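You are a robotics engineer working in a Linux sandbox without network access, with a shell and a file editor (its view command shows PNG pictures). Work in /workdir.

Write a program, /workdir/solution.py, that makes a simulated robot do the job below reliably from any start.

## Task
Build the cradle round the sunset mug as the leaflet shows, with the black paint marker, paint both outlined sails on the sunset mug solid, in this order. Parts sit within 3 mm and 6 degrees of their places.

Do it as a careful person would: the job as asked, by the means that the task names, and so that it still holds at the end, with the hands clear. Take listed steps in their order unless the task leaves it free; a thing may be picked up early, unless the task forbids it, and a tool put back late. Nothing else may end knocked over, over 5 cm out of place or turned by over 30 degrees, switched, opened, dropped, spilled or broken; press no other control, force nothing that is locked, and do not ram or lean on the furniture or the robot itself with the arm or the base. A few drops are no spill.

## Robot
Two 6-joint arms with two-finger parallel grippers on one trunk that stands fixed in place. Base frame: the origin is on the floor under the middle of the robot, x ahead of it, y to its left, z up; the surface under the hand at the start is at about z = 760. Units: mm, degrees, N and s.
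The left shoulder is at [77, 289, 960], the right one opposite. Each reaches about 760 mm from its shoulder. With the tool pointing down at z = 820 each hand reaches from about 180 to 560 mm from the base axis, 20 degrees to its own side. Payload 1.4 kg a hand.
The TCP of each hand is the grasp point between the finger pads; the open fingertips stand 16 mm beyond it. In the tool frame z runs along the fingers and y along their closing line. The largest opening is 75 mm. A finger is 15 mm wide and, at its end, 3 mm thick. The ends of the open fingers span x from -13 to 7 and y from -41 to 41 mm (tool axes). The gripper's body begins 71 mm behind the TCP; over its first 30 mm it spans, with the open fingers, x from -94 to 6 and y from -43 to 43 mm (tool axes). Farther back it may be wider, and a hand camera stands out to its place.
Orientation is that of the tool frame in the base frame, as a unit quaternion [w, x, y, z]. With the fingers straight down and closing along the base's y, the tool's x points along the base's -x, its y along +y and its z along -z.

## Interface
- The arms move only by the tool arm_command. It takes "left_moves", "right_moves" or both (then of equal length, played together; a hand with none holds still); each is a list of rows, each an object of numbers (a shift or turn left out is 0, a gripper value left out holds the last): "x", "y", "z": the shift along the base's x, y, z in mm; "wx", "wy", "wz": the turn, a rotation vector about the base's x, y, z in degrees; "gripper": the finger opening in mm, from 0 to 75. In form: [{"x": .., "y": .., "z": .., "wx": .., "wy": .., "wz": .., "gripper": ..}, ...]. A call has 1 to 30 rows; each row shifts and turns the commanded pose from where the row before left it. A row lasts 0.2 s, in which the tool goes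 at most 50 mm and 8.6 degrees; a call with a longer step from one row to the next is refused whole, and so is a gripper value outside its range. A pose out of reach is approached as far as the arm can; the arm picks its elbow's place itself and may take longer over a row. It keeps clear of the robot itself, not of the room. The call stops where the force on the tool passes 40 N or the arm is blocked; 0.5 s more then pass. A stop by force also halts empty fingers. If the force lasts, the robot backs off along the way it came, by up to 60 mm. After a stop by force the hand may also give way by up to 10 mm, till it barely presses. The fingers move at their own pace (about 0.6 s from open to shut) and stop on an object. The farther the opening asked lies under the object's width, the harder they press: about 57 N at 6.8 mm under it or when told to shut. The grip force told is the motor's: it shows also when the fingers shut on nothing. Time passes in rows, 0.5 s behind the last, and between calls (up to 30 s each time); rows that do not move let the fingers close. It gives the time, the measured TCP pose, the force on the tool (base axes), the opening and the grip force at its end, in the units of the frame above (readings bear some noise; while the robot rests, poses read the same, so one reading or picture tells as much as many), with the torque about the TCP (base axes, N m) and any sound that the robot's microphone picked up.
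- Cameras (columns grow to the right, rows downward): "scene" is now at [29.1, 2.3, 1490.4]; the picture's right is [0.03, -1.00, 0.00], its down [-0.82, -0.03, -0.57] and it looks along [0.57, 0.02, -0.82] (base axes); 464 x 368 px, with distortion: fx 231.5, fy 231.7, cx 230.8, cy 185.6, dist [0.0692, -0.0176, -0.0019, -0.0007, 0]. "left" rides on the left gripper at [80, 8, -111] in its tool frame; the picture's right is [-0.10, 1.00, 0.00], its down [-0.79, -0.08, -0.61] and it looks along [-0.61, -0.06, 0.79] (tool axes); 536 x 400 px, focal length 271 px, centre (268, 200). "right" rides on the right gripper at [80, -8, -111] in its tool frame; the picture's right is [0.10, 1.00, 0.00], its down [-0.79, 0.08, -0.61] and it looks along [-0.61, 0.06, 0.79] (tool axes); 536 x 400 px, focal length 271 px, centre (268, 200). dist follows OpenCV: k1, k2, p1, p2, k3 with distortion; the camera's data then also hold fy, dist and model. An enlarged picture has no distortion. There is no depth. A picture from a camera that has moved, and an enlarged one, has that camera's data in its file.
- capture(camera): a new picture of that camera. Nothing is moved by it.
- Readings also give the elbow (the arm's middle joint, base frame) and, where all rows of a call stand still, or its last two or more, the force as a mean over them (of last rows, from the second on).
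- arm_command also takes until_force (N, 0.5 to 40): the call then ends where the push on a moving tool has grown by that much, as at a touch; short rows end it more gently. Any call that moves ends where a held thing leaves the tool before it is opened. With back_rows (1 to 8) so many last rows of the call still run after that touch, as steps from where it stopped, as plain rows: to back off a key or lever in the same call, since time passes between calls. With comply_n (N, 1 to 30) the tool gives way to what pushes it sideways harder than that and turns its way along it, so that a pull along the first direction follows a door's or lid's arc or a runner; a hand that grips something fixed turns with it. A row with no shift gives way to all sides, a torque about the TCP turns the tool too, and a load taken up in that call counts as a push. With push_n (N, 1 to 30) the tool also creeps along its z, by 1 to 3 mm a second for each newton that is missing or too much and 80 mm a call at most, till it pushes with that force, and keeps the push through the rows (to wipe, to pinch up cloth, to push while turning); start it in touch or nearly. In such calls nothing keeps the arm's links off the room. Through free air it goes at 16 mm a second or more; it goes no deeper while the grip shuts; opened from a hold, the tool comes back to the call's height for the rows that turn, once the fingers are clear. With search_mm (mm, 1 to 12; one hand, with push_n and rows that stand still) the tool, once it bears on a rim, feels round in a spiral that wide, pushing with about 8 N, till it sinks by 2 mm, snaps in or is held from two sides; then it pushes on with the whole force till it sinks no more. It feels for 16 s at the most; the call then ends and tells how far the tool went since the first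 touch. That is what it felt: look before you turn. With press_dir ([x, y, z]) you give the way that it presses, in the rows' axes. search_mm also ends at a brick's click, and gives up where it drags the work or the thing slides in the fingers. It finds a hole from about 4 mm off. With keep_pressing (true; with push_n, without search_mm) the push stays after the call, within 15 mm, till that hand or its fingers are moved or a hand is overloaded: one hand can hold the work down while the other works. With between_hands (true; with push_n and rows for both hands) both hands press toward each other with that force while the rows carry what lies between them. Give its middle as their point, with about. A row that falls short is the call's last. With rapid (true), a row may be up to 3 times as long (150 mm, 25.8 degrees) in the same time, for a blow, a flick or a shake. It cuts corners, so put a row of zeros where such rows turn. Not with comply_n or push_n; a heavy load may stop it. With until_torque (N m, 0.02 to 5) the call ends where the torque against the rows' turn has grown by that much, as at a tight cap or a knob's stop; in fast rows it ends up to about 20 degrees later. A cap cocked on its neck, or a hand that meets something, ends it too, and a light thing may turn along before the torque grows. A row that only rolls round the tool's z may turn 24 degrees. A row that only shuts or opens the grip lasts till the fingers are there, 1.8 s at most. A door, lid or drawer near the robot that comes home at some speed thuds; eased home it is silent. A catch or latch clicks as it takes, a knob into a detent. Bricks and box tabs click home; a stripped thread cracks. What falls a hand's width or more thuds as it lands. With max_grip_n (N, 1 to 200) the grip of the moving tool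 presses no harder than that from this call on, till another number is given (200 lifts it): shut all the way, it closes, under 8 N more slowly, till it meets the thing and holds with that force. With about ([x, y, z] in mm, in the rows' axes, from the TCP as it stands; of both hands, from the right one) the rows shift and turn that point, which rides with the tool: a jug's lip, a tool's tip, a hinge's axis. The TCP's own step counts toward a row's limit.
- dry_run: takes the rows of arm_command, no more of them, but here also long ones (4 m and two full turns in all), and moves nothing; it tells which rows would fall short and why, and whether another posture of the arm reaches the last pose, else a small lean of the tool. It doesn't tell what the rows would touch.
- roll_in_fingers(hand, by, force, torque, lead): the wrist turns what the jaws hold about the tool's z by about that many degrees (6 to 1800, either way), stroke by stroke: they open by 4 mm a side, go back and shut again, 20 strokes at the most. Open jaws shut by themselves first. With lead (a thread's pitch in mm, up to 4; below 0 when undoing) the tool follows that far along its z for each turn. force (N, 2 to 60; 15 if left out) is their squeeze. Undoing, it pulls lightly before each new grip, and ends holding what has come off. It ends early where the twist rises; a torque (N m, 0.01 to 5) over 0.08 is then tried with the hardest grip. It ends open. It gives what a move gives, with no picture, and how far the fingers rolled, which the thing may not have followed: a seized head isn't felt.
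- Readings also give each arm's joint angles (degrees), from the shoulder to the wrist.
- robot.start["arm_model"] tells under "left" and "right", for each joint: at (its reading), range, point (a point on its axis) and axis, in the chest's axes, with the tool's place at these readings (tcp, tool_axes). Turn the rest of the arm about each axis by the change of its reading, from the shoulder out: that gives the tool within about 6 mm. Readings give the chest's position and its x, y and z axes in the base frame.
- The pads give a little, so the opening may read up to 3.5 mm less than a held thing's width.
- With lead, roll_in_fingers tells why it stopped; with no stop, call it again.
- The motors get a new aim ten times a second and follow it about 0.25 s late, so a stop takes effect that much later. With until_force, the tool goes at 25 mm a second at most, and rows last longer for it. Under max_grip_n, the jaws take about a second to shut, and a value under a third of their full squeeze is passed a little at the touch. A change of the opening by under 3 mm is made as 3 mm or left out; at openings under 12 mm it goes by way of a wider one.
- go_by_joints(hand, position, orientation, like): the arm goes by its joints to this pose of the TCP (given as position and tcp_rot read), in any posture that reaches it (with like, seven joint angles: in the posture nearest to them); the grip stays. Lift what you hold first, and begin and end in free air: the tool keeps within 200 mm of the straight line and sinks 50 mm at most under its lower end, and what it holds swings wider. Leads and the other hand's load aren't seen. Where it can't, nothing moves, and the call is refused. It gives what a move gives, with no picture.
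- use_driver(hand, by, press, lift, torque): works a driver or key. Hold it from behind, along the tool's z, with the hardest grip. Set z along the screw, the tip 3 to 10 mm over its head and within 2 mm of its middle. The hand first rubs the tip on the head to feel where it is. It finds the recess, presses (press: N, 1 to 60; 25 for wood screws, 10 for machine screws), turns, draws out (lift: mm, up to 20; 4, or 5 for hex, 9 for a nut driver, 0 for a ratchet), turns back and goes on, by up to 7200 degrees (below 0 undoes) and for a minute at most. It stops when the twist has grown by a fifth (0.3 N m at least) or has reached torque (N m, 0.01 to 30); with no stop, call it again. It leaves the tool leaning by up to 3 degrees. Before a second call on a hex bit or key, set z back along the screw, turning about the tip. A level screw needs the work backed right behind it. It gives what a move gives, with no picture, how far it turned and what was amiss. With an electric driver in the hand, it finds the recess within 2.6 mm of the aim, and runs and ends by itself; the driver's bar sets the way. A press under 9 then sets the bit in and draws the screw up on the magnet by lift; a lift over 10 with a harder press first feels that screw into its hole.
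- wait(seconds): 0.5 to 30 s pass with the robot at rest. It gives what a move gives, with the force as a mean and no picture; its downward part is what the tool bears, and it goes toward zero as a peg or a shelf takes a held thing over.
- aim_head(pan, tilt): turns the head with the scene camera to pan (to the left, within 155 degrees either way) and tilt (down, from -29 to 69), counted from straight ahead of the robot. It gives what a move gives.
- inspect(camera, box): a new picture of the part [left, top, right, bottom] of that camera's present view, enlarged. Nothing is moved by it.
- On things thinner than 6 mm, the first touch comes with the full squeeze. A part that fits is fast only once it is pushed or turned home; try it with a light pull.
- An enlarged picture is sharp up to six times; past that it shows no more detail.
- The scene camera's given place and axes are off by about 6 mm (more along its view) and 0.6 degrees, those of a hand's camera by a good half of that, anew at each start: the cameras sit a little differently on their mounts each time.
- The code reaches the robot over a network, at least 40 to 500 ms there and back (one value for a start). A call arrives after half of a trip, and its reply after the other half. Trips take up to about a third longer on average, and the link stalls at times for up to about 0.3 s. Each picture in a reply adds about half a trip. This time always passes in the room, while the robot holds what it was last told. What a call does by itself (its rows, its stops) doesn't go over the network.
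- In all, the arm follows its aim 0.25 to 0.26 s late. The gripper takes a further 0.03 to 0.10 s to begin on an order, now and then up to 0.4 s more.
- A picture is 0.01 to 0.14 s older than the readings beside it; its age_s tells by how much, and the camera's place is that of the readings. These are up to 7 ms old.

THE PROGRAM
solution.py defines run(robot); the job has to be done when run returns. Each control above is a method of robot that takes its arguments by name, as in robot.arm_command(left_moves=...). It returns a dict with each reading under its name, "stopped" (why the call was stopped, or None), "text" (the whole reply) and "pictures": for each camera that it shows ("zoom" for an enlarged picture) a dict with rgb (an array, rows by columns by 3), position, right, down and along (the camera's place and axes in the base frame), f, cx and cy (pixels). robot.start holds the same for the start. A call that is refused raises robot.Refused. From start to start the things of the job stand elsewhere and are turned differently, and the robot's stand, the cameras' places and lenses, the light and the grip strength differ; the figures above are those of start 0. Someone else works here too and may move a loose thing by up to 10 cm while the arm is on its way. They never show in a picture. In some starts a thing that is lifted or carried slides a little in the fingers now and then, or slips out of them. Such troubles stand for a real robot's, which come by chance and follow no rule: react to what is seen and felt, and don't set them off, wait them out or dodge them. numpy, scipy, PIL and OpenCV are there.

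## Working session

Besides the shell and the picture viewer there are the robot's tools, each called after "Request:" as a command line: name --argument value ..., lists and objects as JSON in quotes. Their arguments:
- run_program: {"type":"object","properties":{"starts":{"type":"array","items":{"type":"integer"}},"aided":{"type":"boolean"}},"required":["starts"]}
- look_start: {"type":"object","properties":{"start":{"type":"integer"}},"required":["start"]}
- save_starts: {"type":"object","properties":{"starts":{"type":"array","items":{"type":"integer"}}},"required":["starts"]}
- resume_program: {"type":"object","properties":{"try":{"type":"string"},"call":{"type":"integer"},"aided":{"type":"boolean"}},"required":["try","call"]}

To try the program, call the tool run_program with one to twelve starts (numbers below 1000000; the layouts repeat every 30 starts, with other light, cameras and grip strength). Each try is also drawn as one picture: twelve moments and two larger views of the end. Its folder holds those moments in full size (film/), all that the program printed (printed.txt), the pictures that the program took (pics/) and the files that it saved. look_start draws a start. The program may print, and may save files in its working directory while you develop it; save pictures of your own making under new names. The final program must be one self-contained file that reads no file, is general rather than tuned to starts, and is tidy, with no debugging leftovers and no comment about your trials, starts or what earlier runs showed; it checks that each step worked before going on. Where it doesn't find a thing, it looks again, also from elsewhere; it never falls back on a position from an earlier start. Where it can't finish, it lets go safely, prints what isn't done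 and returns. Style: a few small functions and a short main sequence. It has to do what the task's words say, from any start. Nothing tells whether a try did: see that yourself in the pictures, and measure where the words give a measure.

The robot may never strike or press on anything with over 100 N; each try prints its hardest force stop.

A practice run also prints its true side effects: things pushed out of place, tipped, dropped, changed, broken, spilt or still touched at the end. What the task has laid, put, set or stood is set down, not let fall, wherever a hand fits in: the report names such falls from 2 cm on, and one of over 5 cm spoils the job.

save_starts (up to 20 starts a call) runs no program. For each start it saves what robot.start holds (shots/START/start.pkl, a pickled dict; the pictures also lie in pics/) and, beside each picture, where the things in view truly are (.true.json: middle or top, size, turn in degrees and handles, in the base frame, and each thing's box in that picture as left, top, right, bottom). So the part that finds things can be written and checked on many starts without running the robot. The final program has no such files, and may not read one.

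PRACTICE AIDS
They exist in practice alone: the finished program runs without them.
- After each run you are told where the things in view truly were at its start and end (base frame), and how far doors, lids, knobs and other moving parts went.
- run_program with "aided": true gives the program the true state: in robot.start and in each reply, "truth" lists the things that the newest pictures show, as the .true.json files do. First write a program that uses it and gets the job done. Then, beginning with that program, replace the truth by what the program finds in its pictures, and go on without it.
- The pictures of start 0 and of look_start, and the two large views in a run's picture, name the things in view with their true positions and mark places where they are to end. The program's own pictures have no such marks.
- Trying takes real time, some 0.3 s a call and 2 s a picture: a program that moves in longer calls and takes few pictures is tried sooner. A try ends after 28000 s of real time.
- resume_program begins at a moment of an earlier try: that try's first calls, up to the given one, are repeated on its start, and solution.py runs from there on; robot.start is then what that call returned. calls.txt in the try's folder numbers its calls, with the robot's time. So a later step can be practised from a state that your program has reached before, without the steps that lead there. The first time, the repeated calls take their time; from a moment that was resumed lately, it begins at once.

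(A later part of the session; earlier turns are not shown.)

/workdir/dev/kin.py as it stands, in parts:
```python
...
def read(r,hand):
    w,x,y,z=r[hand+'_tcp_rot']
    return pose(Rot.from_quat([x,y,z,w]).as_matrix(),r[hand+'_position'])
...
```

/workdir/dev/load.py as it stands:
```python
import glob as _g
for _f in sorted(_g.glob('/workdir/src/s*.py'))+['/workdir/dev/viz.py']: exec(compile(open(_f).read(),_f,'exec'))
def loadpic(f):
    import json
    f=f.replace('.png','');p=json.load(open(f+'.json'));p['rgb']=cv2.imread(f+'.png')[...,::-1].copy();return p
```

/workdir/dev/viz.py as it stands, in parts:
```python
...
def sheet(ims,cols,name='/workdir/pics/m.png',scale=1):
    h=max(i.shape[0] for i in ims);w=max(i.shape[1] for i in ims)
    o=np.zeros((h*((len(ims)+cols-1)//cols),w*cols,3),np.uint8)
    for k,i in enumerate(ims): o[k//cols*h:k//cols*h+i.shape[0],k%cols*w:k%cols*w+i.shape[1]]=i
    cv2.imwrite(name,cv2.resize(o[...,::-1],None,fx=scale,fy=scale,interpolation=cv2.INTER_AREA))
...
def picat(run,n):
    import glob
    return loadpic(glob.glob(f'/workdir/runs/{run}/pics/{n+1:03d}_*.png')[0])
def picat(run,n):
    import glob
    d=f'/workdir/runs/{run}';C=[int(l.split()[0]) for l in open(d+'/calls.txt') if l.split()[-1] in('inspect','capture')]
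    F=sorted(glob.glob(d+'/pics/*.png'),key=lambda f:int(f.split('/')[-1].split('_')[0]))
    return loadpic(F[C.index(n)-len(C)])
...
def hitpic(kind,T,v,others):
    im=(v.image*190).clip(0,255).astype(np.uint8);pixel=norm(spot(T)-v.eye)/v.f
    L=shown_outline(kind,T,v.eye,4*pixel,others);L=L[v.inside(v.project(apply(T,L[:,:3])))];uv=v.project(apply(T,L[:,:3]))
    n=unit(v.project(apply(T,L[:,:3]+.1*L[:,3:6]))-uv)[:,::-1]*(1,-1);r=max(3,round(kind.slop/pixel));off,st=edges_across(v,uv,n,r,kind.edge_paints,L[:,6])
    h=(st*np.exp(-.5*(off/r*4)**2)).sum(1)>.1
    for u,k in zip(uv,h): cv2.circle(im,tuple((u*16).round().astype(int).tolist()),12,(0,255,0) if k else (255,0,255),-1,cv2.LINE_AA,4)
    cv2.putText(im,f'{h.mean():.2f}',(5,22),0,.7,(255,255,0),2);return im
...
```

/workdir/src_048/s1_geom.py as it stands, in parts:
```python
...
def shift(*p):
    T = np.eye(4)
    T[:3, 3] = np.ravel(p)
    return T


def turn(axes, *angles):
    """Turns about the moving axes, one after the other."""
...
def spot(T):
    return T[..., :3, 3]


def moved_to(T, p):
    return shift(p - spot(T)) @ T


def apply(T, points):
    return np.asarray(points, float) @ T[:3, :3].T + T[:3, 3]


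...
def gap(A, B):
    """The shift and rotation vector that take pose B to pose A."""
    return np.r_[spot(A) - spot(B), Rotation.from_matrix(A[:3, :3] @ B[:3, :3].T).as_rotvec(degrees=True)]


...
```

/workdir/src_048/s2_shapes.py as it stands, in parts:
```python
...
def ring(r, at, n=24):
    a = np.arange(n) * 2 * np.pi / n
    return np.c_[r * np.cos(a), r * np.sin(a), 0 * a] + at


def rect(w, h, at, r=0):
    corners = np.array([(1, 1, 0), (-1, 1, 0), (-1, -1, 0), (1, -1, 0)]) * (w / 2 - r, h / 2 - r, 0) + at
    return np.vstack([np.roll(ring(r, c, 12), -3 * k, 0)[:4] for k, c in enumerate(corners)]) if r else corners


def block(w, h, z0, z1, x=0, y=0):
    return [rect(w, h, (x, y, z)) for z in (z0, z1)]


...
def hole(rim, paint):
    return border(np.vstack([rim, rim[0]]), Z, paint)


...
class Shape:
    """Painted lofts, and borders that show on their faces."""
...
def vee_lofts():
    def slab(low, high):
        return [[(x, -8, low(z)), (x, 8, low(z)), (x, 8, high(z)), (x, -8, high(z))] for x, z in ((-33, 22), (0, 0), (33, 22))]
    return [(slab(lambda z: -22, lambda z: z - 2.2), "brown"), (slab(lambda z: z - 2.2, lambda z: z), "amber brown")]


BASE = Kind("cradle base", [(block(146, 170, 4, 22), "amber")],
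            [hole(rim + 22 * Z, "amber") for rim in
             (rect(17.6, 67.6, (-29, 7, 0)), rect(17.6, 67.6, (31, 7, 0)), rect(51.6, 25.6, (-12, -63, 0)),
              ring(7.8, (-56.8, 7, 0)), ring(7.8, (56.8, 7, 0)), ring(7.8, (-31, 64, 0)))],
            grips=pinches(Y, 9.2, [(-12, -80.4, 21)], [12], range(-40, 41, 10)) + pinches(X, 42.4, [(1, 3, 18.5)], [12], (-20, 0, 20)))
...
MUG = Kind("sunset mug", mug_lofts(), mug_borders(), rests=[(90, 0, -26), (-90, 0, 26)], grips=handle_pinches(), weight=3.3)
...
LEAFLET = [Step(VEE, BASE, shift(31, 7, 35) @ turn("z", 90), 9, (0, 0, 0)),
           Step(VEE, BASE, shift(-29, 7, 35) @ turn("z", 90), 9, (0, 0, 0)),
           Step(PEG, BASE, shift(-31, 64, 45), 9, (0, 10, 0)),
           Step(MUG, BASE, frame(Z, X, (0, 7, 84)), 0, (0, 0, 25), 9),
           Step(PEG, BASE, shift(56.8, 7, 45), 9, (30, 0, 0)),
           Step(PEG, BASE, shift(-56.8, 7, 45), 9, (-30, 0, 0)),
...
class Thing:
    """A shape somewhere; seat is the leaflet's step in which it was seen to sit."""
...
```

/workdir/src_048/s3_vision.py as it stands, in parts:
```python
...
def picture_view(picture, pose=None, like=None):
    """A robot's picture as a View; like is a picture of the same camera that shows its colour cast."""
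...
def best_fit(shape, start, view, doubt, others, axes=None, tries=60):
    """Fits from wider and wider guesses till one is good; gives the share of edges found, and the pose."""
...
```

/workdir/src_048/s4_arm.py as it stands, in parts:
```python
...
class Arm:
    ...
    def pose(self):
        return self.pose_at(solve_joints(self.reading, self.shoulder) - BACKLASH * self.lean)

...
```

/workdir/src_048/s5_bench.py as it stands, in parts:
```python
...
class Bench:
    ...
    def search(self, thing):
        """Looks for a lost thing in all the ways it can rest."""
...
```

View /workdir/pics/m.png

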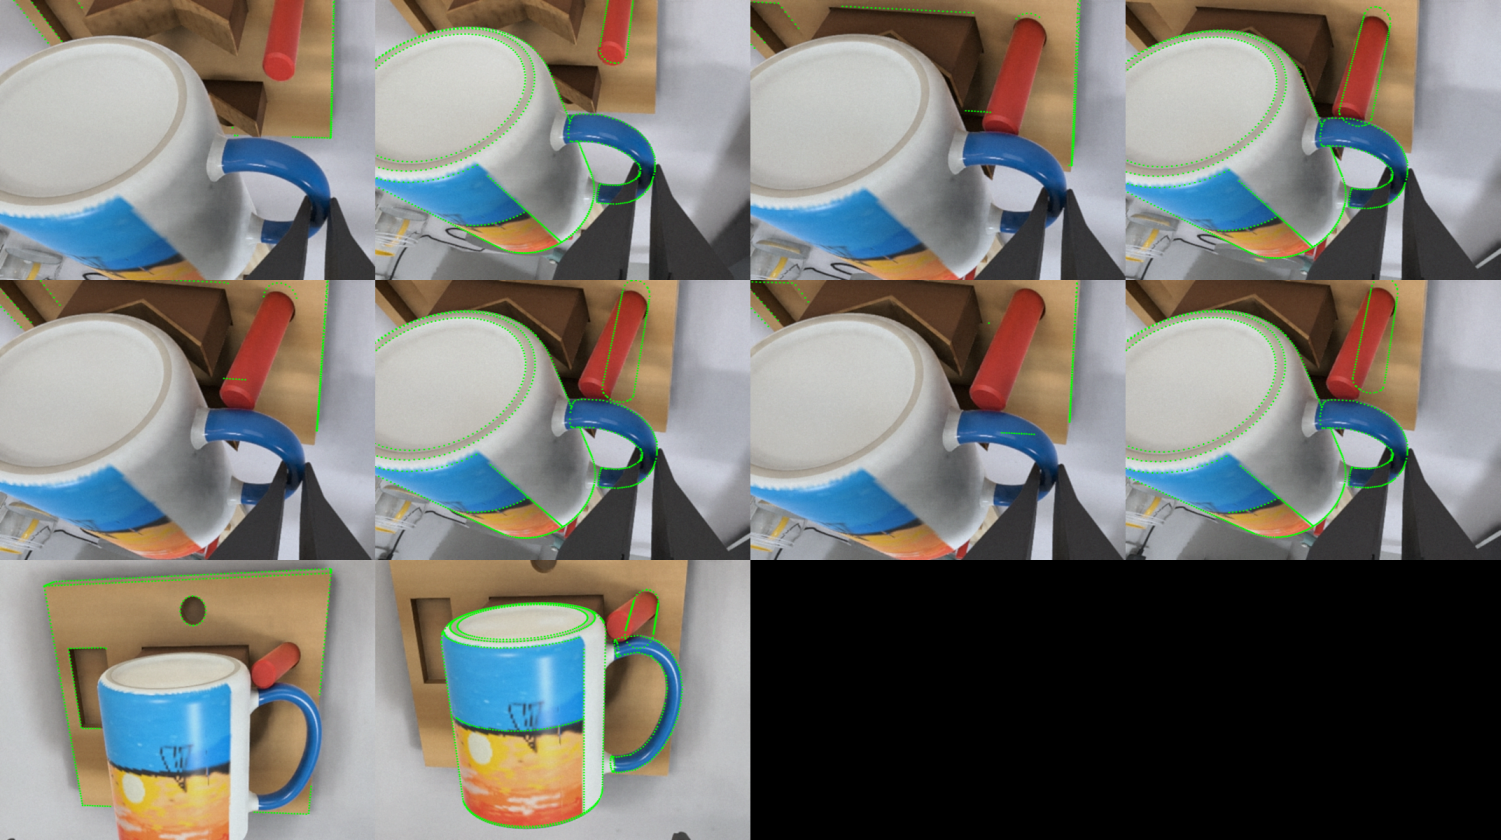

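```bash
cd /workdir/dev; cat > t72.py <<'E'
exec(open('load.py').read())
run='049_start131'
P=[picture_view(picat(run,n)).pose for n in (260,263,266,269)]
for T in P: print(spot(T), gap(T,P[1]))
ims=[picat(run,n)['rgb'] for n in (260,263,266,269)]
sheet(ims,2,scale=1.3)
E
python t72.py; sed -n 258,278p ../runs/049_start131/calls.txt | tr '\n' ';'; ls ../runs/049_start131; cat mk.py; cat hook.py 2>/dev/null | head -80
```

```text
[ 324.5 -412.   958. ] [ 3.   -4.4  44.2  -0.54  3.42 -0.18]
[ 321.5 -407.6  913.8] [0. 0. 0. 0. 0. 0.]
[ 322.3 -404.5  911.9] [ 0.8   3.1  -1.9   0.25 -1.77  0.29]
[ 320.8 -404.7  909.7] [-0.7   2.9  -4.1   1.   -2.07  0.43]
258 552.4 s arm_command;259 554.8 s arm_command;260 554.9 s inspect;261 555.2 s inspect;262 562.6 s arm_command;263 562.7 s inspect;264 563.6 s inspect;265 571.2 s arm_command;266 571.3 s inspect;267 571.8 s inspect;268 579.6 s arm_command;269 579.7 s inspect;270 580.8 s inspect;271 584.4 s arm_command;272 585.4 s arm_command;273 586.6 s arm_command;274 590.2 s arm_command;275 593.2 s arm_command;276 593.3 s inspect;277 594.5 s inspect;278 604.0 s arm_command;calls.txt
film
film.png
pics
printed.txt
solution.py
#!/usr/bin/env python3
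# mk.py [key=value ...] [snap=path] [exp=file] | final
import sys,glob,base64
s=''.join(open(f).read() for f in sorted(glob.glob('/workdir/src/s*.py')))
if 'final' not in sys.argv:
    o=dict(a.split('=') for a in sys.argv[1:]);d={k:eval(v) for k,v in o.items() if k not in('snap','exp')}
    if 'snap' in o: d['state']=base64.b64encode(open(o['snap'],'rb').read()).decode()
    s=s.replace('#D ','')+open('/workdir/dev/hook.py').read()+(open(o['exp']).read() if 'exp' in o else '')+f'\nDEV = {d!r}\n'
else: s=''.join(l for l in s.splitlines(True) if '#D ' not in l)
open('/workdir/solution.py','w').write(s);compile(s,'s','exec')


# ================================================================ DEV HOOKS
import pickle, io, base64, zlib, traceback, time as _time
np.set_printoptions(precision=1, suppress=True, linewidth=200)
_G = globals()
class _Abort(BaseException): pass
class _Dev: calls = 0; clock = 0; n = 0; setbacks = 0; arms = []; bench = None; truth = None; pic = None; depth = 0
def LOG(*a):
    with open('log.txt', 'a') as f:
        f.write(f"{_Dev.calls} {_Dev.clock:.0f}s " + ' '.join(' '.join((f'{x:.2f}' if isinstance(x, (float, np.floating)) else str(x)).split()).replace('[ ', '[') for x in a) + '\n')
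class _Proxy:
    def __init__(s, r): s._r = r; s.start = r.start; s.Refused = r.Refused
    def __getattr__(s, name):
        def call(**k):
            _Dev.calls += 1
            r = getattr(s._r, name)(**k)
            _Dev.clock = r.get('clock', _Dev.clock); _Dev.truth = r.get('truth') or _Dev.truth; _Dev.last = r
            if r.get('stopped'): LOG('STOPPED', r['stopped'])
            if name == 'arm_command':
                extra = [l for l in r['text'].split('\n') if not l.startswith(('left_', 'right_', 'clock', 'chest', 'head')) and l.strip()]
                if extra and not r.get('stopped') and any(w in str(extra) for w in ('short', 'reach', 'clear')): LOG('TEXT', extra)
            if 'sound' in r.get('text', '').lower() or r.get('sound'): LOG('SOUND', [l for l in r['text'].split('\n') if 'sound' in l.lower()])
            if _Dev.clock > DEV.get('until', 1e9): raise _Abort('time')
            return r
        return call
def _draw(view, things, others=(), cols=((0, 255, 0), (255, 0, 255), (0, 255, 255))):
    im = (view.image * 190).clip(0, 255).astype(np.uint8).copy()
    for k, t in enumerate(things):
        P = shown_outline(t.kind, t.pose, view.eye, 6 * norm(apply(t.pose, t.kind.corners.mean(0)) - view.eye) / view.f, others)[:, :3]
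        for u in view.project(apply(t.pose, P)):
            if abs(u).max() < 5000: cv2.circle(im, tuple((u * 16).round().astype(int).tolist()), 14, cols[min(k, len(cols) - 1)], -1, cv2.LINE_AA, 4)
    return im
def SAVE(im, tag):
    im = np.ascontiguousarray(im[..., ::-1]); cv2.putText(im, f'{_Dev.calls} {tag}', (5, 22), 0, .7, (0, 255, 255), 2)
    cv2.imwrite(f'v{_Dev.calls:04d}_{tag}.jpg', im, [1, 85])
def _named():
    d = {k: v for k, v in _G.items() if isinstance(v, (Shape, type)) and not k.startswith('_') and (isinstance(v, Shape) or v.__module__ == Shape.__module__)}
    d.update({f'step{k}': s for k, s in enumerate(LEAFLET)}); d['robot'] = _Dev.robot
    return d
def _dumps(x):
    ids = {id(v): k for k, v in _named().items()}
    class P(pickle.Pickler):
        def persistent_id(s, o): return ids.get(id(o))
    f = io.BytesIO(); P(f).dump(x); return f.getvalue()
def _loads(b):
    class U(pickle.Unpickler):
        def persistent_load(s, k): return _named()[k]
    return U(io.BytesIO(b)).load()
def SNAP(tag='', extra=None):
    b = _Dev.bench; v, b.view = b.view, None
    lens = [a.lens for a in _Dev.arms]
    for a in _Dev.arms:
        a.lens = dict(a.lens); a.lens['rgb'] = (np.zeros_like(a.lens['rgb']) + table_colour(a.lens['rgb'], 240) - 1).astype(np.uint8)
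    open(f'snap{_Dev.calls:04d}{tag}.pkl', 'wb').write(zlib.compress(_dumps((_Dev.arms, b, _Dev.calls, extra))))
    b.view = v
    for a, l in zip(_Dev.arms, lens): a.lens = l
def _wrap(owner, name, before=None, after=None):
    f = _G[name] if owner is None else getattr(owner, name)
    def g(*a, **k):
        c = before(*a, **k) if before else None
        r = f(*a, **k)
        if after: after(r, c, *a, **k)
        return r
    _G.__setitem__(name, g) if owner is None else setattr(owner, name, g)
def _nm(t): return t.kind.name.split()[-1]
def _p(T): return gap(T, np.eye(4))
_fit0 = fit
def _fit(shape, T, view, slack, doubt, others=(), *a):
    r = _fit0(shape, T, view, slack, doubt, others, *a); _Dev.fits.append((r[1].mean(), r[0], T, view, others, len(r[1]))); del _Dev.fits[:-70]; return r
_Dev.fits = []; fit = _fit
_refit0 = refit
def refit(arm, bench, thing, *a, **k):
    _Dev.fits = []; T = None
    if DEV.get('snaps'): SNAP('r', (arm, thing, a, k))
    try:
        T = _refit0(arm, bench, thing, *a, **k); return T
    finally:
        if _Dev.fits:
            h, T, T0, view, others, n = max(_Dev.fits, key=lambda f: (f[1] is T, f[0]))
```

View /workdir/pics/m.png

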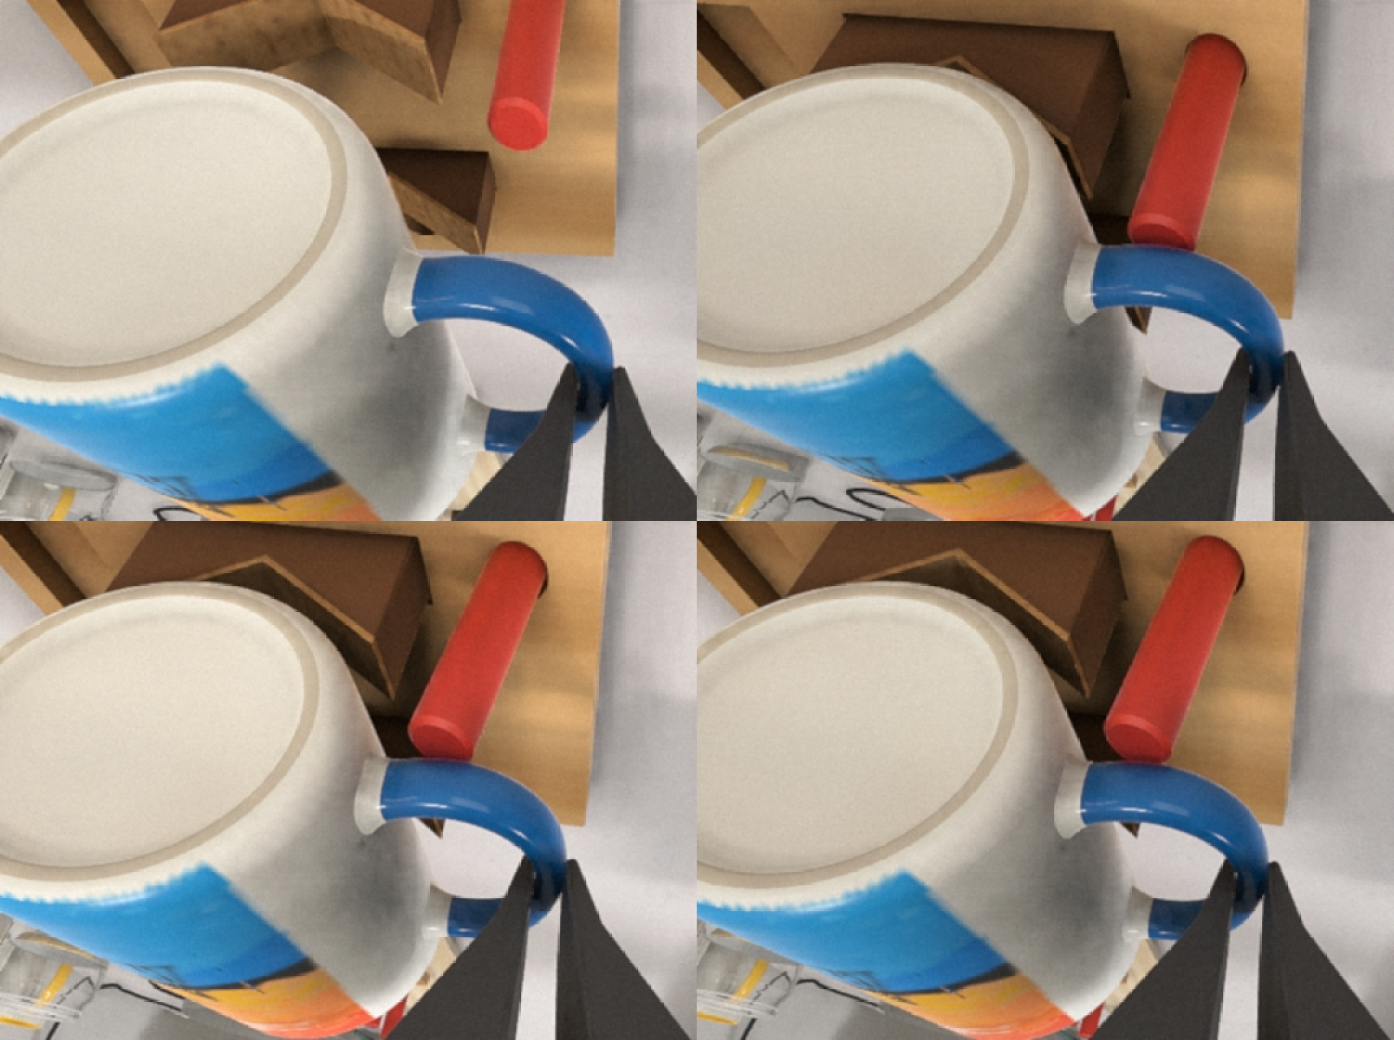

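```bash
cd /workdir; cp solution.py solution_049_final.py; cd dev; python mk.py setbacks=1 until=625 snaps=1; sed -n 80,140p hook.py | cut -c1-260
```

```text
            h, T, T0, view, others, n = max(_Dev.fits, key=lambda f: (f[1] is T, f[0]))
            LOG('   refit', _nm(thing), h, n, gap(T, T0)); SAVE(_draw(view, [Thing(thing.kind, T)], others), _nm(thing))
def _ex(r, c, arm, bench, thing):
    LOG('  examined', _nm(thing), gap(thing.pose, c), 'off', arm.offset, 'zero', arm.zero)
    if bench.in_socket(thing): return
    v = _Dev.view; v.pose = arm.pose @ arm.camera; v.eye = spot(v.pose); SAVE(_draw(v, [thing]), 'ex' + _nm(thing))
_wrap(None, 'examine', lambda arm, bench, thing: thing.pose, _ex)
_wrap(None, 'grasp', None, lambda r, c, arm, bench, thing, tool, width: LOG('  grasped', arm.opening, gap(arm.pose, thing.pose @ tool)))
_wrap(None, 'seat', None, lambda r, c, arm, bench, thing, step, place: LOG('SEATED', _nm(thing)))
def _sv(r, c, bench):
    LOG('survey lost:', [_nm(t) for t in bench.things if t.lost], 'base', _p(bench.the(BASE).pose)[[0, 1, 5]]); SAVE(_draw(bench.view, bench.but() + bench.clutter, cols=[(0, 255, 0)] * len(bench.but()) + [(255, 0, 255)]), 'map')
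_wrap(Bench, 'survey', lambda b: SNAP(), _sv)
def _sb(s, *a):
    LOG('SETBACK', *a); _Dev.setbacks += 1
    if _Dev.setbacks > DEV.get('setbacks', 99): raise _Abort('setbacks ' + str(a))
Setback.__init__ = _sb
_aim0 = aim_at_seat
def aim_at_seat(arm, bench, step):
    return _aim0(arm, bench, step) @ shift(0, 0, DEV.get('mugoff', 0) * (1 if int(arm.robot.start['left_position'][0]) % 2 else -1) * bool(arm.held and step.kind is MUG))
_Dev.rec = []
def _chart(sails, pen, bare=None):
    v = _Dev.zoom; px = np.dstack(np.meshgrid(np.arange(0, 350, .5), np.arange(0, 260, .5)))
    U = (sample(v.image, v.project(apply(pen.mug.pose, on_mug(px)))) * 190).clip(0, 255).astype(np.uint8)
    if bare is None:
        cv2.imwrite('chart0.png', U[..., ::-1]); SAVE(_draw(_Dev.view, [Thing(MUG, _Dev.rec[-1]['seen']), Thing(MARKER, _Dev.rec[-1]['marker'])]), 'pen')
    big = lambda m: cv2.findContours(cv2.resize(np.uint8(m), None, fx=2, fy=2), cv2.RETR_LIST, 1)[0]
    for m in sails.masks: cv2.drawContours(U, big(cv2.dilate(m, disc(1))), -1, (255, 0, 255), 1)
    if bare is not None: cv2.drawContours(U, big(bare), -1, (0, 255, 0), 1)
    SAVE(U, 'chart'); pickle.dump(_Dev.rec, open('rec.pkl', 'wb'))
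_run0 = run
def run(robot):
    robot = _Dev.robot = _Proxy(robot)
    if DEV.get('state'):
        arms, bench, _Dev.calls, _ = _loads(zlib.decompress(base64.b64decode(DEV['state'])))
        Arm.__init__ = lambda s, r, side: s.__dict__.update({'misses': [], **arms[side == 'right'].__dict__})
        b0 = Bench.__init__
        Bench.__init__ = lambda s, r: (b0(s, r), s.__dict__.update(bench.__dict__))[0]
    _wrap(Arm, '__init__', None, lambda r, c, s, *a: _Dev.arms.append(s)); _wrap(Bench, '__init__', None, lambda r, c, s, *a: setattr(_Dev, 'bench', s))
    try: _G.get('experiment', _run0)(robot)
    except _Abort as e: print('ABORT', e)
    except Exception: LOG(traceback.format_exc()[-900:]); print(traceback.format_exc()[-700:])
    print('clock', _Dev.clock, 'calls', _Dev.calls)
```

Request:
run_program --starts '[131]'

```text
start 131: the program ran to its end; ended at 626 s after 284 calls; force stops 0; side effects: cradle peg2 is still touched; picture: runs/050_start131/film.png
truly, at the start (base frame, mm): vee block middle [421.0, 133.0, 792.0], turned -86.0 degrees; vee block middle [473.0, 136.0, 792.0], turned -86.0 degrees; stop peg middle [452.0, 57.0, 802.0], turned -86.0 degrees; stop peg middle [454.0, 13.0, 802.0], turned -86.0 degrees; stop peg middle [457.0, -31.0, 802.0], turned -86.0 degrees; hand rest middle [442.0, 211.0, 803.0], turned -86.0 degrees; cork pad middle [403.0, 340.0, 771.0], turned 163.0 degrees; sunset mug middle [590.0, -115.0, 792.0], turned -83.0 degrees; black paint marker middle [450.0, -216.0, 766.0], turned 157.0 degrees; small ware board middle [448.0, 117.0, 770.0], turned -86.0 degrees; wheel head middle [615.0, 200.0, 816.0], turned to -0.0 degrees (shut 0.0, open 360.0); banding wheel middle [615.0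, 200.0, 780.0], turned -90.0 degrees; cradle base middle [575.0, -305.0, 771.0], turned -90.0 degrees
truly, at the end (base frame, mm): vee block middle [391.0, -308.0, 795.0], turned -178.0 degrees; vee block middle [389.0, -248.0, 795.0], turned -178.0 degrees; stop peg middle [452.0, 57.0, 802.0], turned -86.0 degrees; stop peg middle [454.0, 13.0, 802.0], turned -86.0 degrees; stop peg middle [334.0, -310.0, 814.0], turned -116.0 degrees; hand rest middle [442.0, 211.0, 803.0], turned -86.0 degrees; cork pad middle [403.0, 340.0, 771.0], turned 163.0 degrees; sunset mug middle [590.0, -115.0, 792.0], turned -83.0 degrees; black paint marker middle [329.0, -476.0, 766.0], turned -31.0 degrees; cradle base middle [398.0, -279.0, 771.0], turned 2.0 degrees; cap of the black marker middle [547.0, -521.0, 766.0], turned -51.0 degrees; test tile middle [480.0, -640.0, 763.0], turned -82.0 degrees; red paint marker middle [610.0, -595.0, 766.0], turned 14.0 degrees; hair dryer middle [553.0, 455.0, 789.0], turned -152.0 degrees; grey paint marker middle [711.0, -422.0, 770.0], turned -50.0 degrees; white paint marker middle [713.0, -442.0, 770.0], turned 130.0 degrees
truly, parts that move: wheel head turns from 0 (shut) to 360 (open) degrees: -0 at the start, -0 to -0 on the way, -0 at the end; hair dryer switch slides from 0 (shut) to 16 (open) mm: -0 at the start, -0 to -0 on the way, -0 at the end; nib of the black marker slides from 0 (shut) to 3 (open) mm: -0 at the start, -0 to -0 on the way, -0 at the end
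Trying again: the fingers missed the vee block
ABORT time
clock 625.6 calls 284
```

```bash
cd /workdir; cp solution_049_final.py solution.py; sed -n 40,134p src/s2_shapes.py; sed -n 226,243p src/s2_shapes.py; sed -n '/^def shown_outline/,/^def fit/p' src/s3_vision.py; for d in runs/04[4-9]_start*; do echo -n "$(basename $d):$(ls $d/pics 2>/dev/null| wc -l) "; done
```

```text
    return [Solid(h.points[h.vertices], np.unique(h.equations.round(4), axis=0), p.split()[0]) for h, p in zip(hulls, paint)]


def edges_of(loft):
    """Rows of: both ends, the normals of the faces to the right and left, and whether the edge is sharp."""
    a = np.array(loft, float)
    b = np.roll(a, -1, 1)
    walls = unit(np.cross(b[1:] - a[:-1], a[1:] - b[:-1]))
    first, last = (unit(np.cross(a[k], b[k]).sum(0)) + 0 * a[:1] for k in (0, -1))
    faces = np.vstack([-first, walls, last])
    rows = np.vstack([np.dstack(e).reshape(-1, 12) for e in
                      ((a, b, faces[:-1], faces[1:]), (a[:-1], a[1:], walls, np.roll(walls, 1, 1)))])
    return np.c_[rows, (rows[:, 6:9] * rows[:, 9:]).sum(1) < .6]


def border(line, normals, paints):
    """A line on a surface as edges, with the paints to its right."""
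    normals = (normals + 0 * line)[1:]
    return np.c_[line[:-1], line[1:], normals, normals, np.ones(len(normals))], paints.split()


def hole(rim, paint):
    return border(np.vstack([rim, rim[0]]), Z, paint)


def along_edges(edges, step):
    """Evenly spaced points on edges, with their directions and their edges' last columns."""
    run = edges[:, 3:6] - edges[:, :3]
    ends = np.cumsum(norm(run, axis=1))
    at = np.arange(step / 2, ends[-1], step)
    i = np.searchsorted(ends, at)
    return np.c_[edges[i, 3:6] - unit(run[i]) * (ends[i] - at)[:, None], unit(run[i]), edges[i, -1]]


class Shape:
    """Painted lofts, and borders that show on their faces."""

    def __init__(self, lofts, borders=()):
        self.solids = [s for loft, paint in lofts for s in solids_of(loft, paint)]
        self.paints = sorted({s.paint for s in self.solids})
        groups = [(edges_of(loft), " ".join(np.unique(paint)).split()) for loft, paint in lofts] + list(borders)
        self.edges = np.vstack([np.c_[edges, np.full(len(edges), k)] for k, (edges, _) in enumerate(groups)])
        self.edge_paints = [paints for _, paints in groups]
        self.corners = np.vstack([s.corners for s in self.solids])
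        self.low, self.high = self.corners.min(0), self.corners.max(0)
        self.radius = norm(self.corners, axis=1).max()
        self.slop = 2 if "blue" in self.paints else .8

    def distance(self, points, enough=30):
        """How far the points lie outside, up to enough."""
        out = np.full(len(points), float(enough))
        near = np.flatnonzero(((points > self.low - enough) & (points < self.high + enough)).all(1))
        for part, solid in product(np.array_split(near, 1 + len(near) // 20000), self.solids):
            out[part] = np.minimum(out[part], (points[part] @ solid.planes[:, :3].T + solid.planes[:, 3]).max(1))
        return out

    def skin(self, step):
        """Points on the edges and faces, about step apart."""
        points = [self.corners, along_edges(self.edges, step / 2)[:, :3]]
        blend = np.array([w for w in product(range(13), repeat=3) if sum(w) == 12]) / 12
        points += [(blend @ s.corners[ConvexHull(s.corners).simplices]).reshape(-1, 3) for s in self.solids]
        points = np.vstack(points)
        return points[np.unique(np.floor(points / step), axis=0, return_index=True)[1]]

    def hides(self, eye, points, margin):
        hidden = np.zeros(len(points), bool)
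        for solid in self.solids:
            rate = (points - eye) @ solid.planes[:, :3].T + 1e-9
            at = (margin - solid.planes @ np.r_[eye, 1]) / rate
            hidden |= np.where(rate < 0, at, 0).max(1) < np.where(rate > 0, at, 1).min(1)
        return hidden

    def outline(self, eye, step):
        """Points on the edges that show from eye, each with a face in view to the right of its direction."""
        sight = eye - self.edges[:, :3]
        right, left = ((unit(sight) * self.edges[:, k:k + 3]).sum(1) for k in (6, 9))
        edges = self.edges.copy()
        edges[left > right, :6] = np.roll(edges[left > right, :6], 3, 1)
        outline = along_edges(edges[(right * left < 0) | (np.maximum(right, left) * edges[:, 12] > .2)], step)
        return outline[~self.hides(eye, outline[:, :3], -.15)]


def pinches(axis, width, points, depths=(5, 9, 12.5), angles=range(0, 360, 10)):
    """Grips that close along axis on these points; the shallower they are, the more they cost."""
    axis = unit(np.array(axis, float))
    ahead = -Z if abs(axis[2]) < .01 else -Y
    tools = [(frame(sign * axis, ahead, p) @ turn("y", a) @ shift(0, 0, -depth), depth)
             for sign, p, depth, a in product((1, -1), points, depths, angles)]
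    return [Grip(T, T, width, (depth / 12) ** 4) for T, depth in tools]


class Kind(Shape):
    """A shape with the ways it rests, the turns that leave it unchanged and the ways to hold it."""

    def __init__(self, name, lofts, borders=(), rests=((0, 0),), twins=yaws(360), grips=(), weight=0.):


def fingers(opening, levels=FINGER):
    right = [level + (0, opening / 2, 0) for level in levels]
    return Shape([(right, "black"), ([level[::-1] * (1, -1, 1) for level in right], "black")])


class Thing:
    """A shape somewhere; seat is the leaflet's step in which it was seen to sit."""

    def __init__(self, kind, pose, lost=False):
        self.kind, self.pose, self.lost, self.seat = kind, pose, lost, None

    @property
    def corners(self):
        return apply(self.pose, self.kind.corners)


def shown_outline(shape, T, eye, step, others):
    outline = shape.outline(apply(inv(T), eye), step)
    for other in others:
        back, margin = inv(other.pose), -1 if other.kind in (BASE, BOARD) else 1
        outline = outline[~other.kind.hides(apply(back, eye), apply(back @ T, outline[:, :3]), margin)]
    return outline


def edges_across(view, uv, normal, reach, paints, groups):
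    """Offsets and strengths of the picture's edges along each normal that have the right paint behind them."""
    steps = np.arange(-reach - 3, reach + 4.)
    line = uv[:, None] + normal[:, None] * steps[:, None]
    light = sum(sample(view.light, line + side * normal[:, None, ::-1] * (1, -1)) for side in (-1.5, 0, 1.5)) / 3
    slope = norm(light[:, 3:-1] - light[:, 1:-3], axis=2)
    a, b, c = slope[:, :-2], slope[:, 1:-1], slope[:, 2:]
    offset = steps[3:-3] + np.clip(.5 * (a - c) / np.minimum(a - 2 * b + c, -1e-6), -.5, .5)
    tone = light ** .3
    strength = np.clip(norm(tone[:, 4:-2] - tone[:, 2:-4], axis=2) * 12 - .25, 0, 1)
    paint = sum(sample(view.faded(*paints[int(k)]), line) * (groups == k)[:, None] for k in np.unique(groups))
    return offset, strength * ((b >= a) & (b > c)) * (paint[:, :-6] * (1 - .4 * paint[:, 6:]) + .05)


def likely_steps(T, doubt, axes):
    """The nudges of T, as columns, that shift and turn it by doubt along and about these axes."""
    R = axes[:3, :3]
    return np.block([[R, np.radians(np.cross(R.T, spot(T) - spot(axes)).T)], [0 * R, R]]) * doubt


def fit(shape, start, view, slack, doubt, others=(), axes=None, guess=np.zeros(6)):
044_start60:1030 044_start64:1356 044_start65:1138 044_start67:1170 044_start70:1490 044_start80:1458 044_start81:626 044_start86:498 045_start111:1196 045_start116:1176 045_start62:1516 045_start66:1228 045_start68:1346 045_start71:1310 045_start72:476 045_start74:1652 046_start103:554 046_start109:1232 046_start72:1380 046_start75:514 046_start77:516 046_start78:1514 046_start82:1582 046_start84:528 046_start85:552 046_start87:64 046_start88:1362 046_start93:2124 047_start93:44 048_start103:1394 048_start123:1510 048_start75:1286 048_start77:1384 048_start84:1224 048_start85:1464 048_start87:1264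 048_start92:1180 049_start130:1500 049_start131:1272 049_start132:1380 049_start133:1272 049_start134:1820 049_start135:1342 049_start136:1360 049_start137:1424 
```

```bash
cd /workdir; for d in runs/04[4-8]_start*; do [ -f $d/log.txt ] || continue; echo -n "$(basename $d): "; awk '/PICK/{m=($0~/mug/)} /SEATED|sits/{m=0} m&&/PICK/{match($0,/tilt [0-9.]+/); printf "%s ", substr($0,RSTART,RLENGTH)} m&&/refit base/{printf "| %s %s n%s %s %s %s ", $1,$5,$6,$7,$8,$9}' $d/log.txt; echo; done | cut -c1-200
```

```text
044_start60: tilt 22.87 | 233 0.98 n166 [2.6 1.4 0.8 | 236 0.87 n181 [-0.6 -0.2 -0.6 | 243 0.76 n410 [1.1 -3.2 0.1 
044_start64: tilt 37.96 tilt 14.21 | 338 0.92 n205 [3.1 3.8 2.9 | 341 0.99 n313 [-0.1 -1.4 -0.6 | 344 0.94 n255 [-0. 0.5 -0.4 | 347 0.91 n321 [-0.2 -0.5 0.2 | 355 0.80 n431 [1.8 -4.1 -0.2 
044_start65: tilt 45.63 tilt 15.59 | 354 0.98 n180 [0.3 0.4 0.8 | 357 0.97 n148 [0.1 0.3 -0.6 | 360 0.96 n155 [0.6 -1. 0. | 363 0.98 n147 [-0.4 0.7 0.2 | 370 0.65 n425 [1.1 -0.2 0.4 
044_start67: tilt 37.29 tilt 15.31 | 338 0.96 n197 [1.8 1.2 0.7 | 341 1.00 n210 [0.1 -0.4 -0.6 | 344 0.98 n194 [0.3 -0.2 0. | 352 0.66 n454 [-0.5 -2.2 0.5 
044_start70: tilt 28.53 tilt 8.61 | 326 0.90 n277 [2.5 0.5 2. | 329 0.93 n228 [-0.1 -1.6 -0.9 | 332 0.88 n179 [-0.3 1. -0.4 | 340 0.69 n430 [-0.7 -0.9 -0.4 
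044_start80: tilt 28.48 | 334 1.00 n103 [-1. 2.1 0. | 337 0.99 n97 [1. -1.4 0. | 340 0.99 n101 [-0.2 -0.5 -0.3 | 347 0.76 n435 [3.5 0.1 2.2 
044_start81: tilt 29.77 | 296 0.99 n170 [0.1 1.1 -0.2 | 299 0.99 n201 [-0.2 -0.6 -0.6 | 302 0.95 n209 [0.2 0. -0.1 | 305 0.94 n207 [0. -0.4 0. | 312 0.88 n376 [1.7 -0.8 2.3 
044_start86: tilt 22.67 | 225 0.99 n163 [0.9 2.5 -0.6 | 228 0.90 n234 [-0.4 -0.6 -0.5 | 235 0.90 n459 [1.6 -2.6 0.6 
045_start111: tilt 29.93 | 260 0.98 n178 [1.8 -0.1 1.4 | 263 0.90 n177 [-0.4 0.2 -1.3 | 270 0.87 n373 [2. -2. 2.1 
045_start116: tilt 23.21 | 240 0.96 n199 [2.6 0.3 1.5 | 243 0.85 n225 [0.6 0. -0.3 | 246 0.87 n228 [-0.1 0.2 -0.2 | 253 0.79 n447 [0.9 -3.1 0.4 
045_start62: tilt 37.96 tilt 14.86 | 343 0.93 n205 [1.4 0.6 1. | 346 0.92 n230 [0.1 -0.7 -0.7 | 349 0.85 n240 [-0.1 0. -0.3 | 357 0.69 n425 [0.7 -0.8 0.6 
045_start66: tilt 29.43 | 239 0.91 n161 [1. 3.4 0.4 | 242 0.78 n203 [0. -2.2 -0.1 | 245 0.84 n157 [0.4 -0.7 0. | 248 0.85 n158 [-0. 0.2 -0.2 | 255 0.82 n407 [0.4 -3.1 0.6 
045_start68: tilt 30.07 | 287 0.90 n173 [1.3 1.8 -0.1 | 290 0.89 n228 [0.7 -1.5 0.1 | 293 0.82 n220 [-0.3 -0.1 -0.1 | 300 0.85 n384 [-0. -1.2 1.1 
045_start71: tilt 29.10 | 268 0.90 n167 [1.1 2.3 0.4 | 271 0.78 n160 [0. 1.1 -1.7 | 274 0.82 n216 [-0.5 -3.6 1. | 277 0.76 n164 [0. 0.7 0.1 | 284 0.88 n443 [3.4 -1.1 1. 
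045_start72: 
045_start74: tilt 28.50 tilt 14.76 | 328 0.90 n229 [0.2 2.9 0.2 | 331 0.96 n314 [0.1 -1.1 -0.4 | 334 0.88 n320 [0.2 -0.2 0. | 342 0.73 n415 [1.9 0.1 -0. 
046_start103: tilt 29.76 | 278 0.97 n179 [1.7 2.2 0.9 | 281 0.83 n205 [0.5 -1.7 -0.6 | 284 0.87 n171 [-0.2 -0.4 -0.2 | 287 0.85 n165 [0.4 0.7 0.1 | 294 0.92 n367 [0.6 0.1 1.3 
046_start109: tilt 29.55 | 260 0.96 n175 [0.9 1.9 0.7 | 263 0.80 n216 [0.6 -1. -0.9 | 266 0.76 n177 [-0.3 0.2 0.2 | 273 0.88 n373 [1.5 -0.8 0.5 
046_start72: tilt 42.44 tilt 16.34 | 342 0.86 n295 [1.6 0.5 0.2 | 345 0.90 n314 [-0.2 -1.4 -0.2 | 348 0.89 n236 [0. 0.4 -0.2 | 356 0.89 n361 [-0.6 1.5 0.1 
046_start75: tilt 31.02 tilt 8.36 | 300 0.97 n317 [1.4 0.8 0.7 | 303 0.85 n328 [-0.3 -0.7 -0.7 | 306 0.87 n341 [-0.3 -0.2 0.5 | 314 0.69 n429 [-0.6 -1.6 -1.2 
046_start77: tilt 30.01 | 304 0.96 n178 [2.3 1.9 1. | 307 0.83 n213 [-0.1 -0.7 -0.5 | 310 0.83 n218 [-0.1 -0.5 0.1 | 313 0.77 n172 [-0.1 0.5 -0.3 | 320 0.84 n371 [0.8 -1.8 0.5 
046_start78: tilt 35.73 | 305 0.98 n102 [-3.4 1.6 -1.2 | 308 1.00 n119 [0.6 -0.8 -0.5 | 311 0.99 n119 [0.1 0.2 0.2 | 318 0.88 n380 [2.4 -0.5 1.7 
046_start82: tilt 29.74 | 301 0.93 n204 [-2.1 1.5 -0.5 | 304 0.86 n232 [-0.1 -1. -0.5 | 307 0.79 n224 [0. 0.1 -0.4 | 314 0.82 n377 [1.7 -0.5 1.4 
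046_start84: tilt 29.67 | 231 0.94 n154 [0.9 2.2 0.3 | 234 0.98 n202 [-0.6 -1.7 0.4 | 237 0.98 n174 [0.4 0.4 -0. | 244 0.85 n445 [2.2 -3. 0.9 
046_start85: tilt 22.52 | 251 0.97 n173 [1.6 2.2 -0.3 | 255 0.88 n218 [0.4 -0.4 0.1 | 258 0.87 n220 [-0. -0.6 0.1 | 265 0.65 n437 [1. -3.4 0.4 
046_start87: 
046_start88: tilt 29.00 | 275 0.82 n190 [2.1 1.9 1.3 | 278 0.73 n235 [-0.8 -0.4 -0.2 | 281 0.70 n229 [0.3 -0.7 -0.3 | 288 0.88 n380 [2. 0.6 0.4 
046_start93: tilt 30.47 tilt 15.46 | 315 0.84 n232 [1.3 1.4 0.5 | 319 0.94 n307 [0.7 -1.8 0.3 | 322 0.88 n211 [0.3 -0.2 -0.2 | 329 0.88 n301 [-0.5 2.5 0.2 
047_start93: 
048_start103: tilt 29.81 | 260 0.97 n179 [1.3 1.3 0.6 | 263 0.80 n178 [0.6 -0.7 -1. | 266 0.85 n210 [-0.2 -0.7 0.2 | 269 0.73 n201 [-0.1 0.2 0. | 272 0.74 n203 [0. -0.1 0.1 | 279 0.80 n446 [0.4 -1. 1.
048_start123: tilt 30.28 tilt 9.24 | 324 0.98 n325 [1.4 1.6 0.6 | 327 0.87 n323 [0.1 -0.9 -0.7 | 330 0.91 n330 [0. -0.1 -0. | 339 0.88 n382 [-0.9 -1.1 0.4 
048_start75: tilt 31.07 tilt 8.33 | 293 0.96 n311 [1.5 0.4 0.3 | 296 0.85 n330 [-0.2 -0.4 -0.5 | 299 0.87 n331 [-0.2 -0.5 0.2 | 307 0.68 n455 [-3.9 -1.9 -1.1 
048_start77: tilt 29.96 | 294 0.90 n192 [2.4 1.6 0.9 | 297 0.79 n233 [0.4 -1.3 -0.3 | 300 0.71 n219 [-0.1 0.1 -0. | 307 0.87 n391 [-1.7 -1.6 0.1 
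048_start84: tilt 29.84 | 259 0.97 n158 [2.1 1.6 0.2 | 262 0.97 n195 [-0.1 -0.9 0.4 | 265 0.91 n195 [-0.1 -0.5 -0.2 | 272 0.83 n404 [1.2 -3. 1.1 
048_start85: tilt 22.45 | 247 0.98 n170 [1.1 1.7 -0.5 | 250 0.89 n231 [-0.4 -0.1 0.3 | 253 0.85 n234 [-0.1 -0.6 -0. | 256 0.82 n234 [0.2 -0.2 0.3 | 263 0.89 n378 [2.2 -2.5 0.6 
048_start87: tilt 29.19 | 273 0.90 n152 [2.8 3. 1.5 | 276 0.85 n212 [-0. -1.2 -0.5 | 279 0.85 n208 [0.4 -0.3 -0.2 | 286 0.84 n449 [1.6 -2.7 0.1 
048_start92: tilt 42.31 tilt 7.30 | 336 0.92 n183 [3.1 3.2 2.2 | 339 0.77 n243 [0.4 -1.1 -0.5 | 342 0.83 n162 [-0.4 -0.7 -0.2 | 350 0.72 n402 [0.9 -3. 0.1 
```

```bash
cd /workdir/dev; cat > t73.py <<'E'
exec(open('load.py').read())
import re,glob,sys
holes=[hole(rim + 22 * Z, "amber") for rim in (rect(17.6, 67.6, (-29, 7, 0)), rect(17.6, 67.6, (31, 7, 0)), rect(51.6, 25.6, (-12, -63, 0)), ring(7.8, (-56.8, 7, 0)), ring(7.8, (56.8, 7, 0)), ring(7.8, (-31, 64, 0)))]
BED=Shape([(block(146, 170, 4, 22), "amber")]+[(apply(s.place,loft),p) for s in LEAFLET[:2] for loft,p in vee_lofts()],holes)
place=LEAFLET[3].place
cases=[('049_start131',[260,263,266,269],shift(405,-279,760)@turn('z',92))]
for r in sys.argv[1:]:
  for d in sorted(glob.glob('/workdir/runs/'+r)):
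    L=open(d+'/log.txt').read().split('\n');ns=[];m=False
    for l in L:
        if 'survey' in l and not ns: B=[float(x) for x in re.search(r'base \[(.*)\]',l).group(1).split()]
        if 'PICK' in l: m='mug' in l
        if m and 'refit base' in l: ns.append(int(l.split()[0]))
        if m and 'sits' in l: break
    if len(ns)>1: cases.append((d.split('/')[-1],ns[:-1],shift(B[0],B[1],760)@turn('z',B[2])))
ims=[]
for run,ns,B in cases:
    print(run,end=' ')
    for i,n in enumerate(ns):
        vb,vm=picture_view(picat(run,n)),picture_view(picat(run,n+1))
        if i==0:
            M=shift(42*Z)@B@place
            _,M=best_fit(MUG,M,vm,(9,9,9,5,5,5),[],tries=60);rel=inv(vm.pose)@M
            _,B=best_fit(BED,moved_to(B,spot(B)+spot(M)-spot(shift(42*Z)@B@place)),vb,(5,5,4,3,3,3),[Thing(MUG,M)],tries=60)
        M=vm.pose@rel
        oth=lambda B,k:[Thing(MUG,M)]+[Thing(s.kind,B@s.place) for s in LEAFLET[k:3]]
        _,B=best_fit(BED,B,vb,(3,3,2,1,1,1),oth(B,2))
        out=[]
        for shape,k in((BASE,0),(BED,2)):
            R=[best_fit(shape,B@shift(d,0,0),vb,(3,3,2,.6,.6,1),oth(B@shift(d,0,0),k)) for d in(-3,0,3)]
            out.append(' '.join(f'{(inv(B)@T)[0,3]:.1f}' for s,T in R)+f' ({R[1][0]:.2f})')
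            if run=='049_start131': ims.append(hitpic(shape,R[1][1],vb,oth(B,k)))
        print('\n   ',n,'base',out[0],' bed',out[1],' mug',gap(inv(B)@M,place)[:3].round(1),'B',spot(B).round(1),end='')
    print()
sheet(ims,4,scale=.72)
E
timeout 550 python t73.py 045_start71 045_start66 046_start88 048_start77 048_start92 044_start80
```

```text
049_start131 
    260 base -0.2 0.8 -0.0 (0.99)  bed -0.0 0.0 0.1 (0.84)  mug [-3.1 -1.3 39.1] B [ 405.8 -279.9  756.1]
    263 base 0.0 2.5 -0.0 (0.64)  bed 0.3 0.1 -0.0 (0.62)  mug [ 2.4 -1.4  1.2] B [ 406.3 -279.2  755.8]
    266 base 1.0 2.1 5.1 (0.74)  bed -0.1 0.1 -0.0 (0.72)  mug [ 5.7 -3.8  2.4] B [ 406.3 -279.7  755.9]
    269 base 0.6 1.1 3.5 (0.68)  bed -0.4 0.2 0.2 (0.70)  mug [ 6.5 -2.8  2.8] B [ 406.4 -279.   755.4]
045_start71 
    268 base -0.1 1.0 -0.2 (0.90)  bed -0.1 -0.0 0.1 (0.82)  mug [-1.5  0.  38.3] B [ 394.  -307.   756.3]
    271 base 0.3 5.4 3.1 (0.65)  bed 1.2 1.4 1.8 (0.70)  mug [ 4.2 -1.7 -2.3] B [ 393.5 -310.   759.3]
    274 base 0.6 0.6 0.6 (0.70)  bed -0.1 0.3 0.3 (0.68)  mug [ 3.7 -1.7  0.9] B [ 393.8 -308.2  756.4]
    277 base 1.5 0.7 0.6 (0.65)  bed 0.0 0.1 0.1 (0.76)  mug [ 0.7 -1.1  0.9] B [ 393.2 -307.4  756.3]
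045_start66 
    239 base 0.2 1.1 0.5 (0.94)  bed -0.0 -0.0 -0.0 (0.82)  mug [-2.1 -0.2 38.2] B [ 404.9 -304.2  757.4]
    242 base -0.2 -0.0 -0.1 (0.72)  bed 0.0 -0.0 -0.0 (0.71)  mug [5.9 0.2 0.8] B [ 406.  -304.9  756. ]
    245 base 0.4 0.5 0.5 (0.62)  bed -0.0 -0.0 -0.0 (0.65)  mug [1.6 0.4 0. ] B [ 405.8 -306.5  756.9]
    248 base 0.6 0.6 0.5 (0.80)  bed -0.0 -0.0 -0.0 (0.71)  mug [-0.  -0.7  0.7] B [ 405.8 -305.9  757. ]
046_start88 
    275 base -0.5 -0.5 -0.4 (0.75)  bed -0.1 -0.1 0.0 (0.77)  mug [-3.5  0.2 39.5] B [ 383.  -300.9  755.7]
    278 base -2.0 -2.0 -2.0 (0.69)  bed 0.1 0.1 0.0 (0.62)  mug [ 0.5 -0.6  3. ] B [ 385.6 -298.   754. ]
    281 base 0.4 0.4 0.3 (0.61)  bed -0.2 -0.1 -0.1 (0.68)  mug [ 1.1  0.2 -0.8] B [ 382.5 -301.3  756.5]
048_start77 
    294 base -0.4 -0.4 -0.1 (0.88)  bed -0.0 -0.0 0.0 (0.77)  mug [-2.6 -0.5 38.1] B [ 408.6 -303.5  755.3]
    297 base -1.4 -1.4 -1.4 (0.70)  bed 0.0 0.1 0.0 (0.61)  mug [ 2.4 -0.8  3.1] B [ 410.3 -300.8  753.9]
    300 base 0.6 0.6 0.6 (0.58)  bed -0.1 -0.1 0.0 (0.69)  mug [ 0.2 -3.2  1.2] B [ 407.7 -303.1  756.1]
048_start92 
    336 base -0.1 -0.1 -0.0 (0.96)  bed -0.0 -0.0 -0.0 (0.88)  mug [-0.3 -0.5 29.9] B [ 405.5 -297.7  762.4]
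    339 base -0.0 -0.0 -0.0 (0.68)  bed -0.0 -0.0 -0.0 (0.57)  mug [ 2.1 -2.7  1.8] B [ 405.1 -296.5  762.2]
    342 base -0.7 -0.6 -0.7 (0.65)  bed 0.1 0.1 0.1 (0.69)  mug [ 0.6 -2.   1.9] B [ 404.9 -296.5  762.7]
044_start80 
    334 base -0.7 -0.7 -0.6 (0.99)  bed -0.0 0.0 0.1 (0.82)  mug [-2.7 -1.5 41.2] B [ 377.3 -314.   752.6]
    337 base -2.8 -0.7 -0.8 (0.97)  bed 0.1 0.1 0.2 (0.84)  mug [ 3.2 -0.3  1.2] B [ 381.4 -313.8  751.1]
    340 base -2.6 -0.6 3.0 (0.97)  bed -0.1 -0.1 -0.0 (0.88)  mug [ 0.7 -0.1  1. ] B [ 381.6 -314.3  751.7]
```

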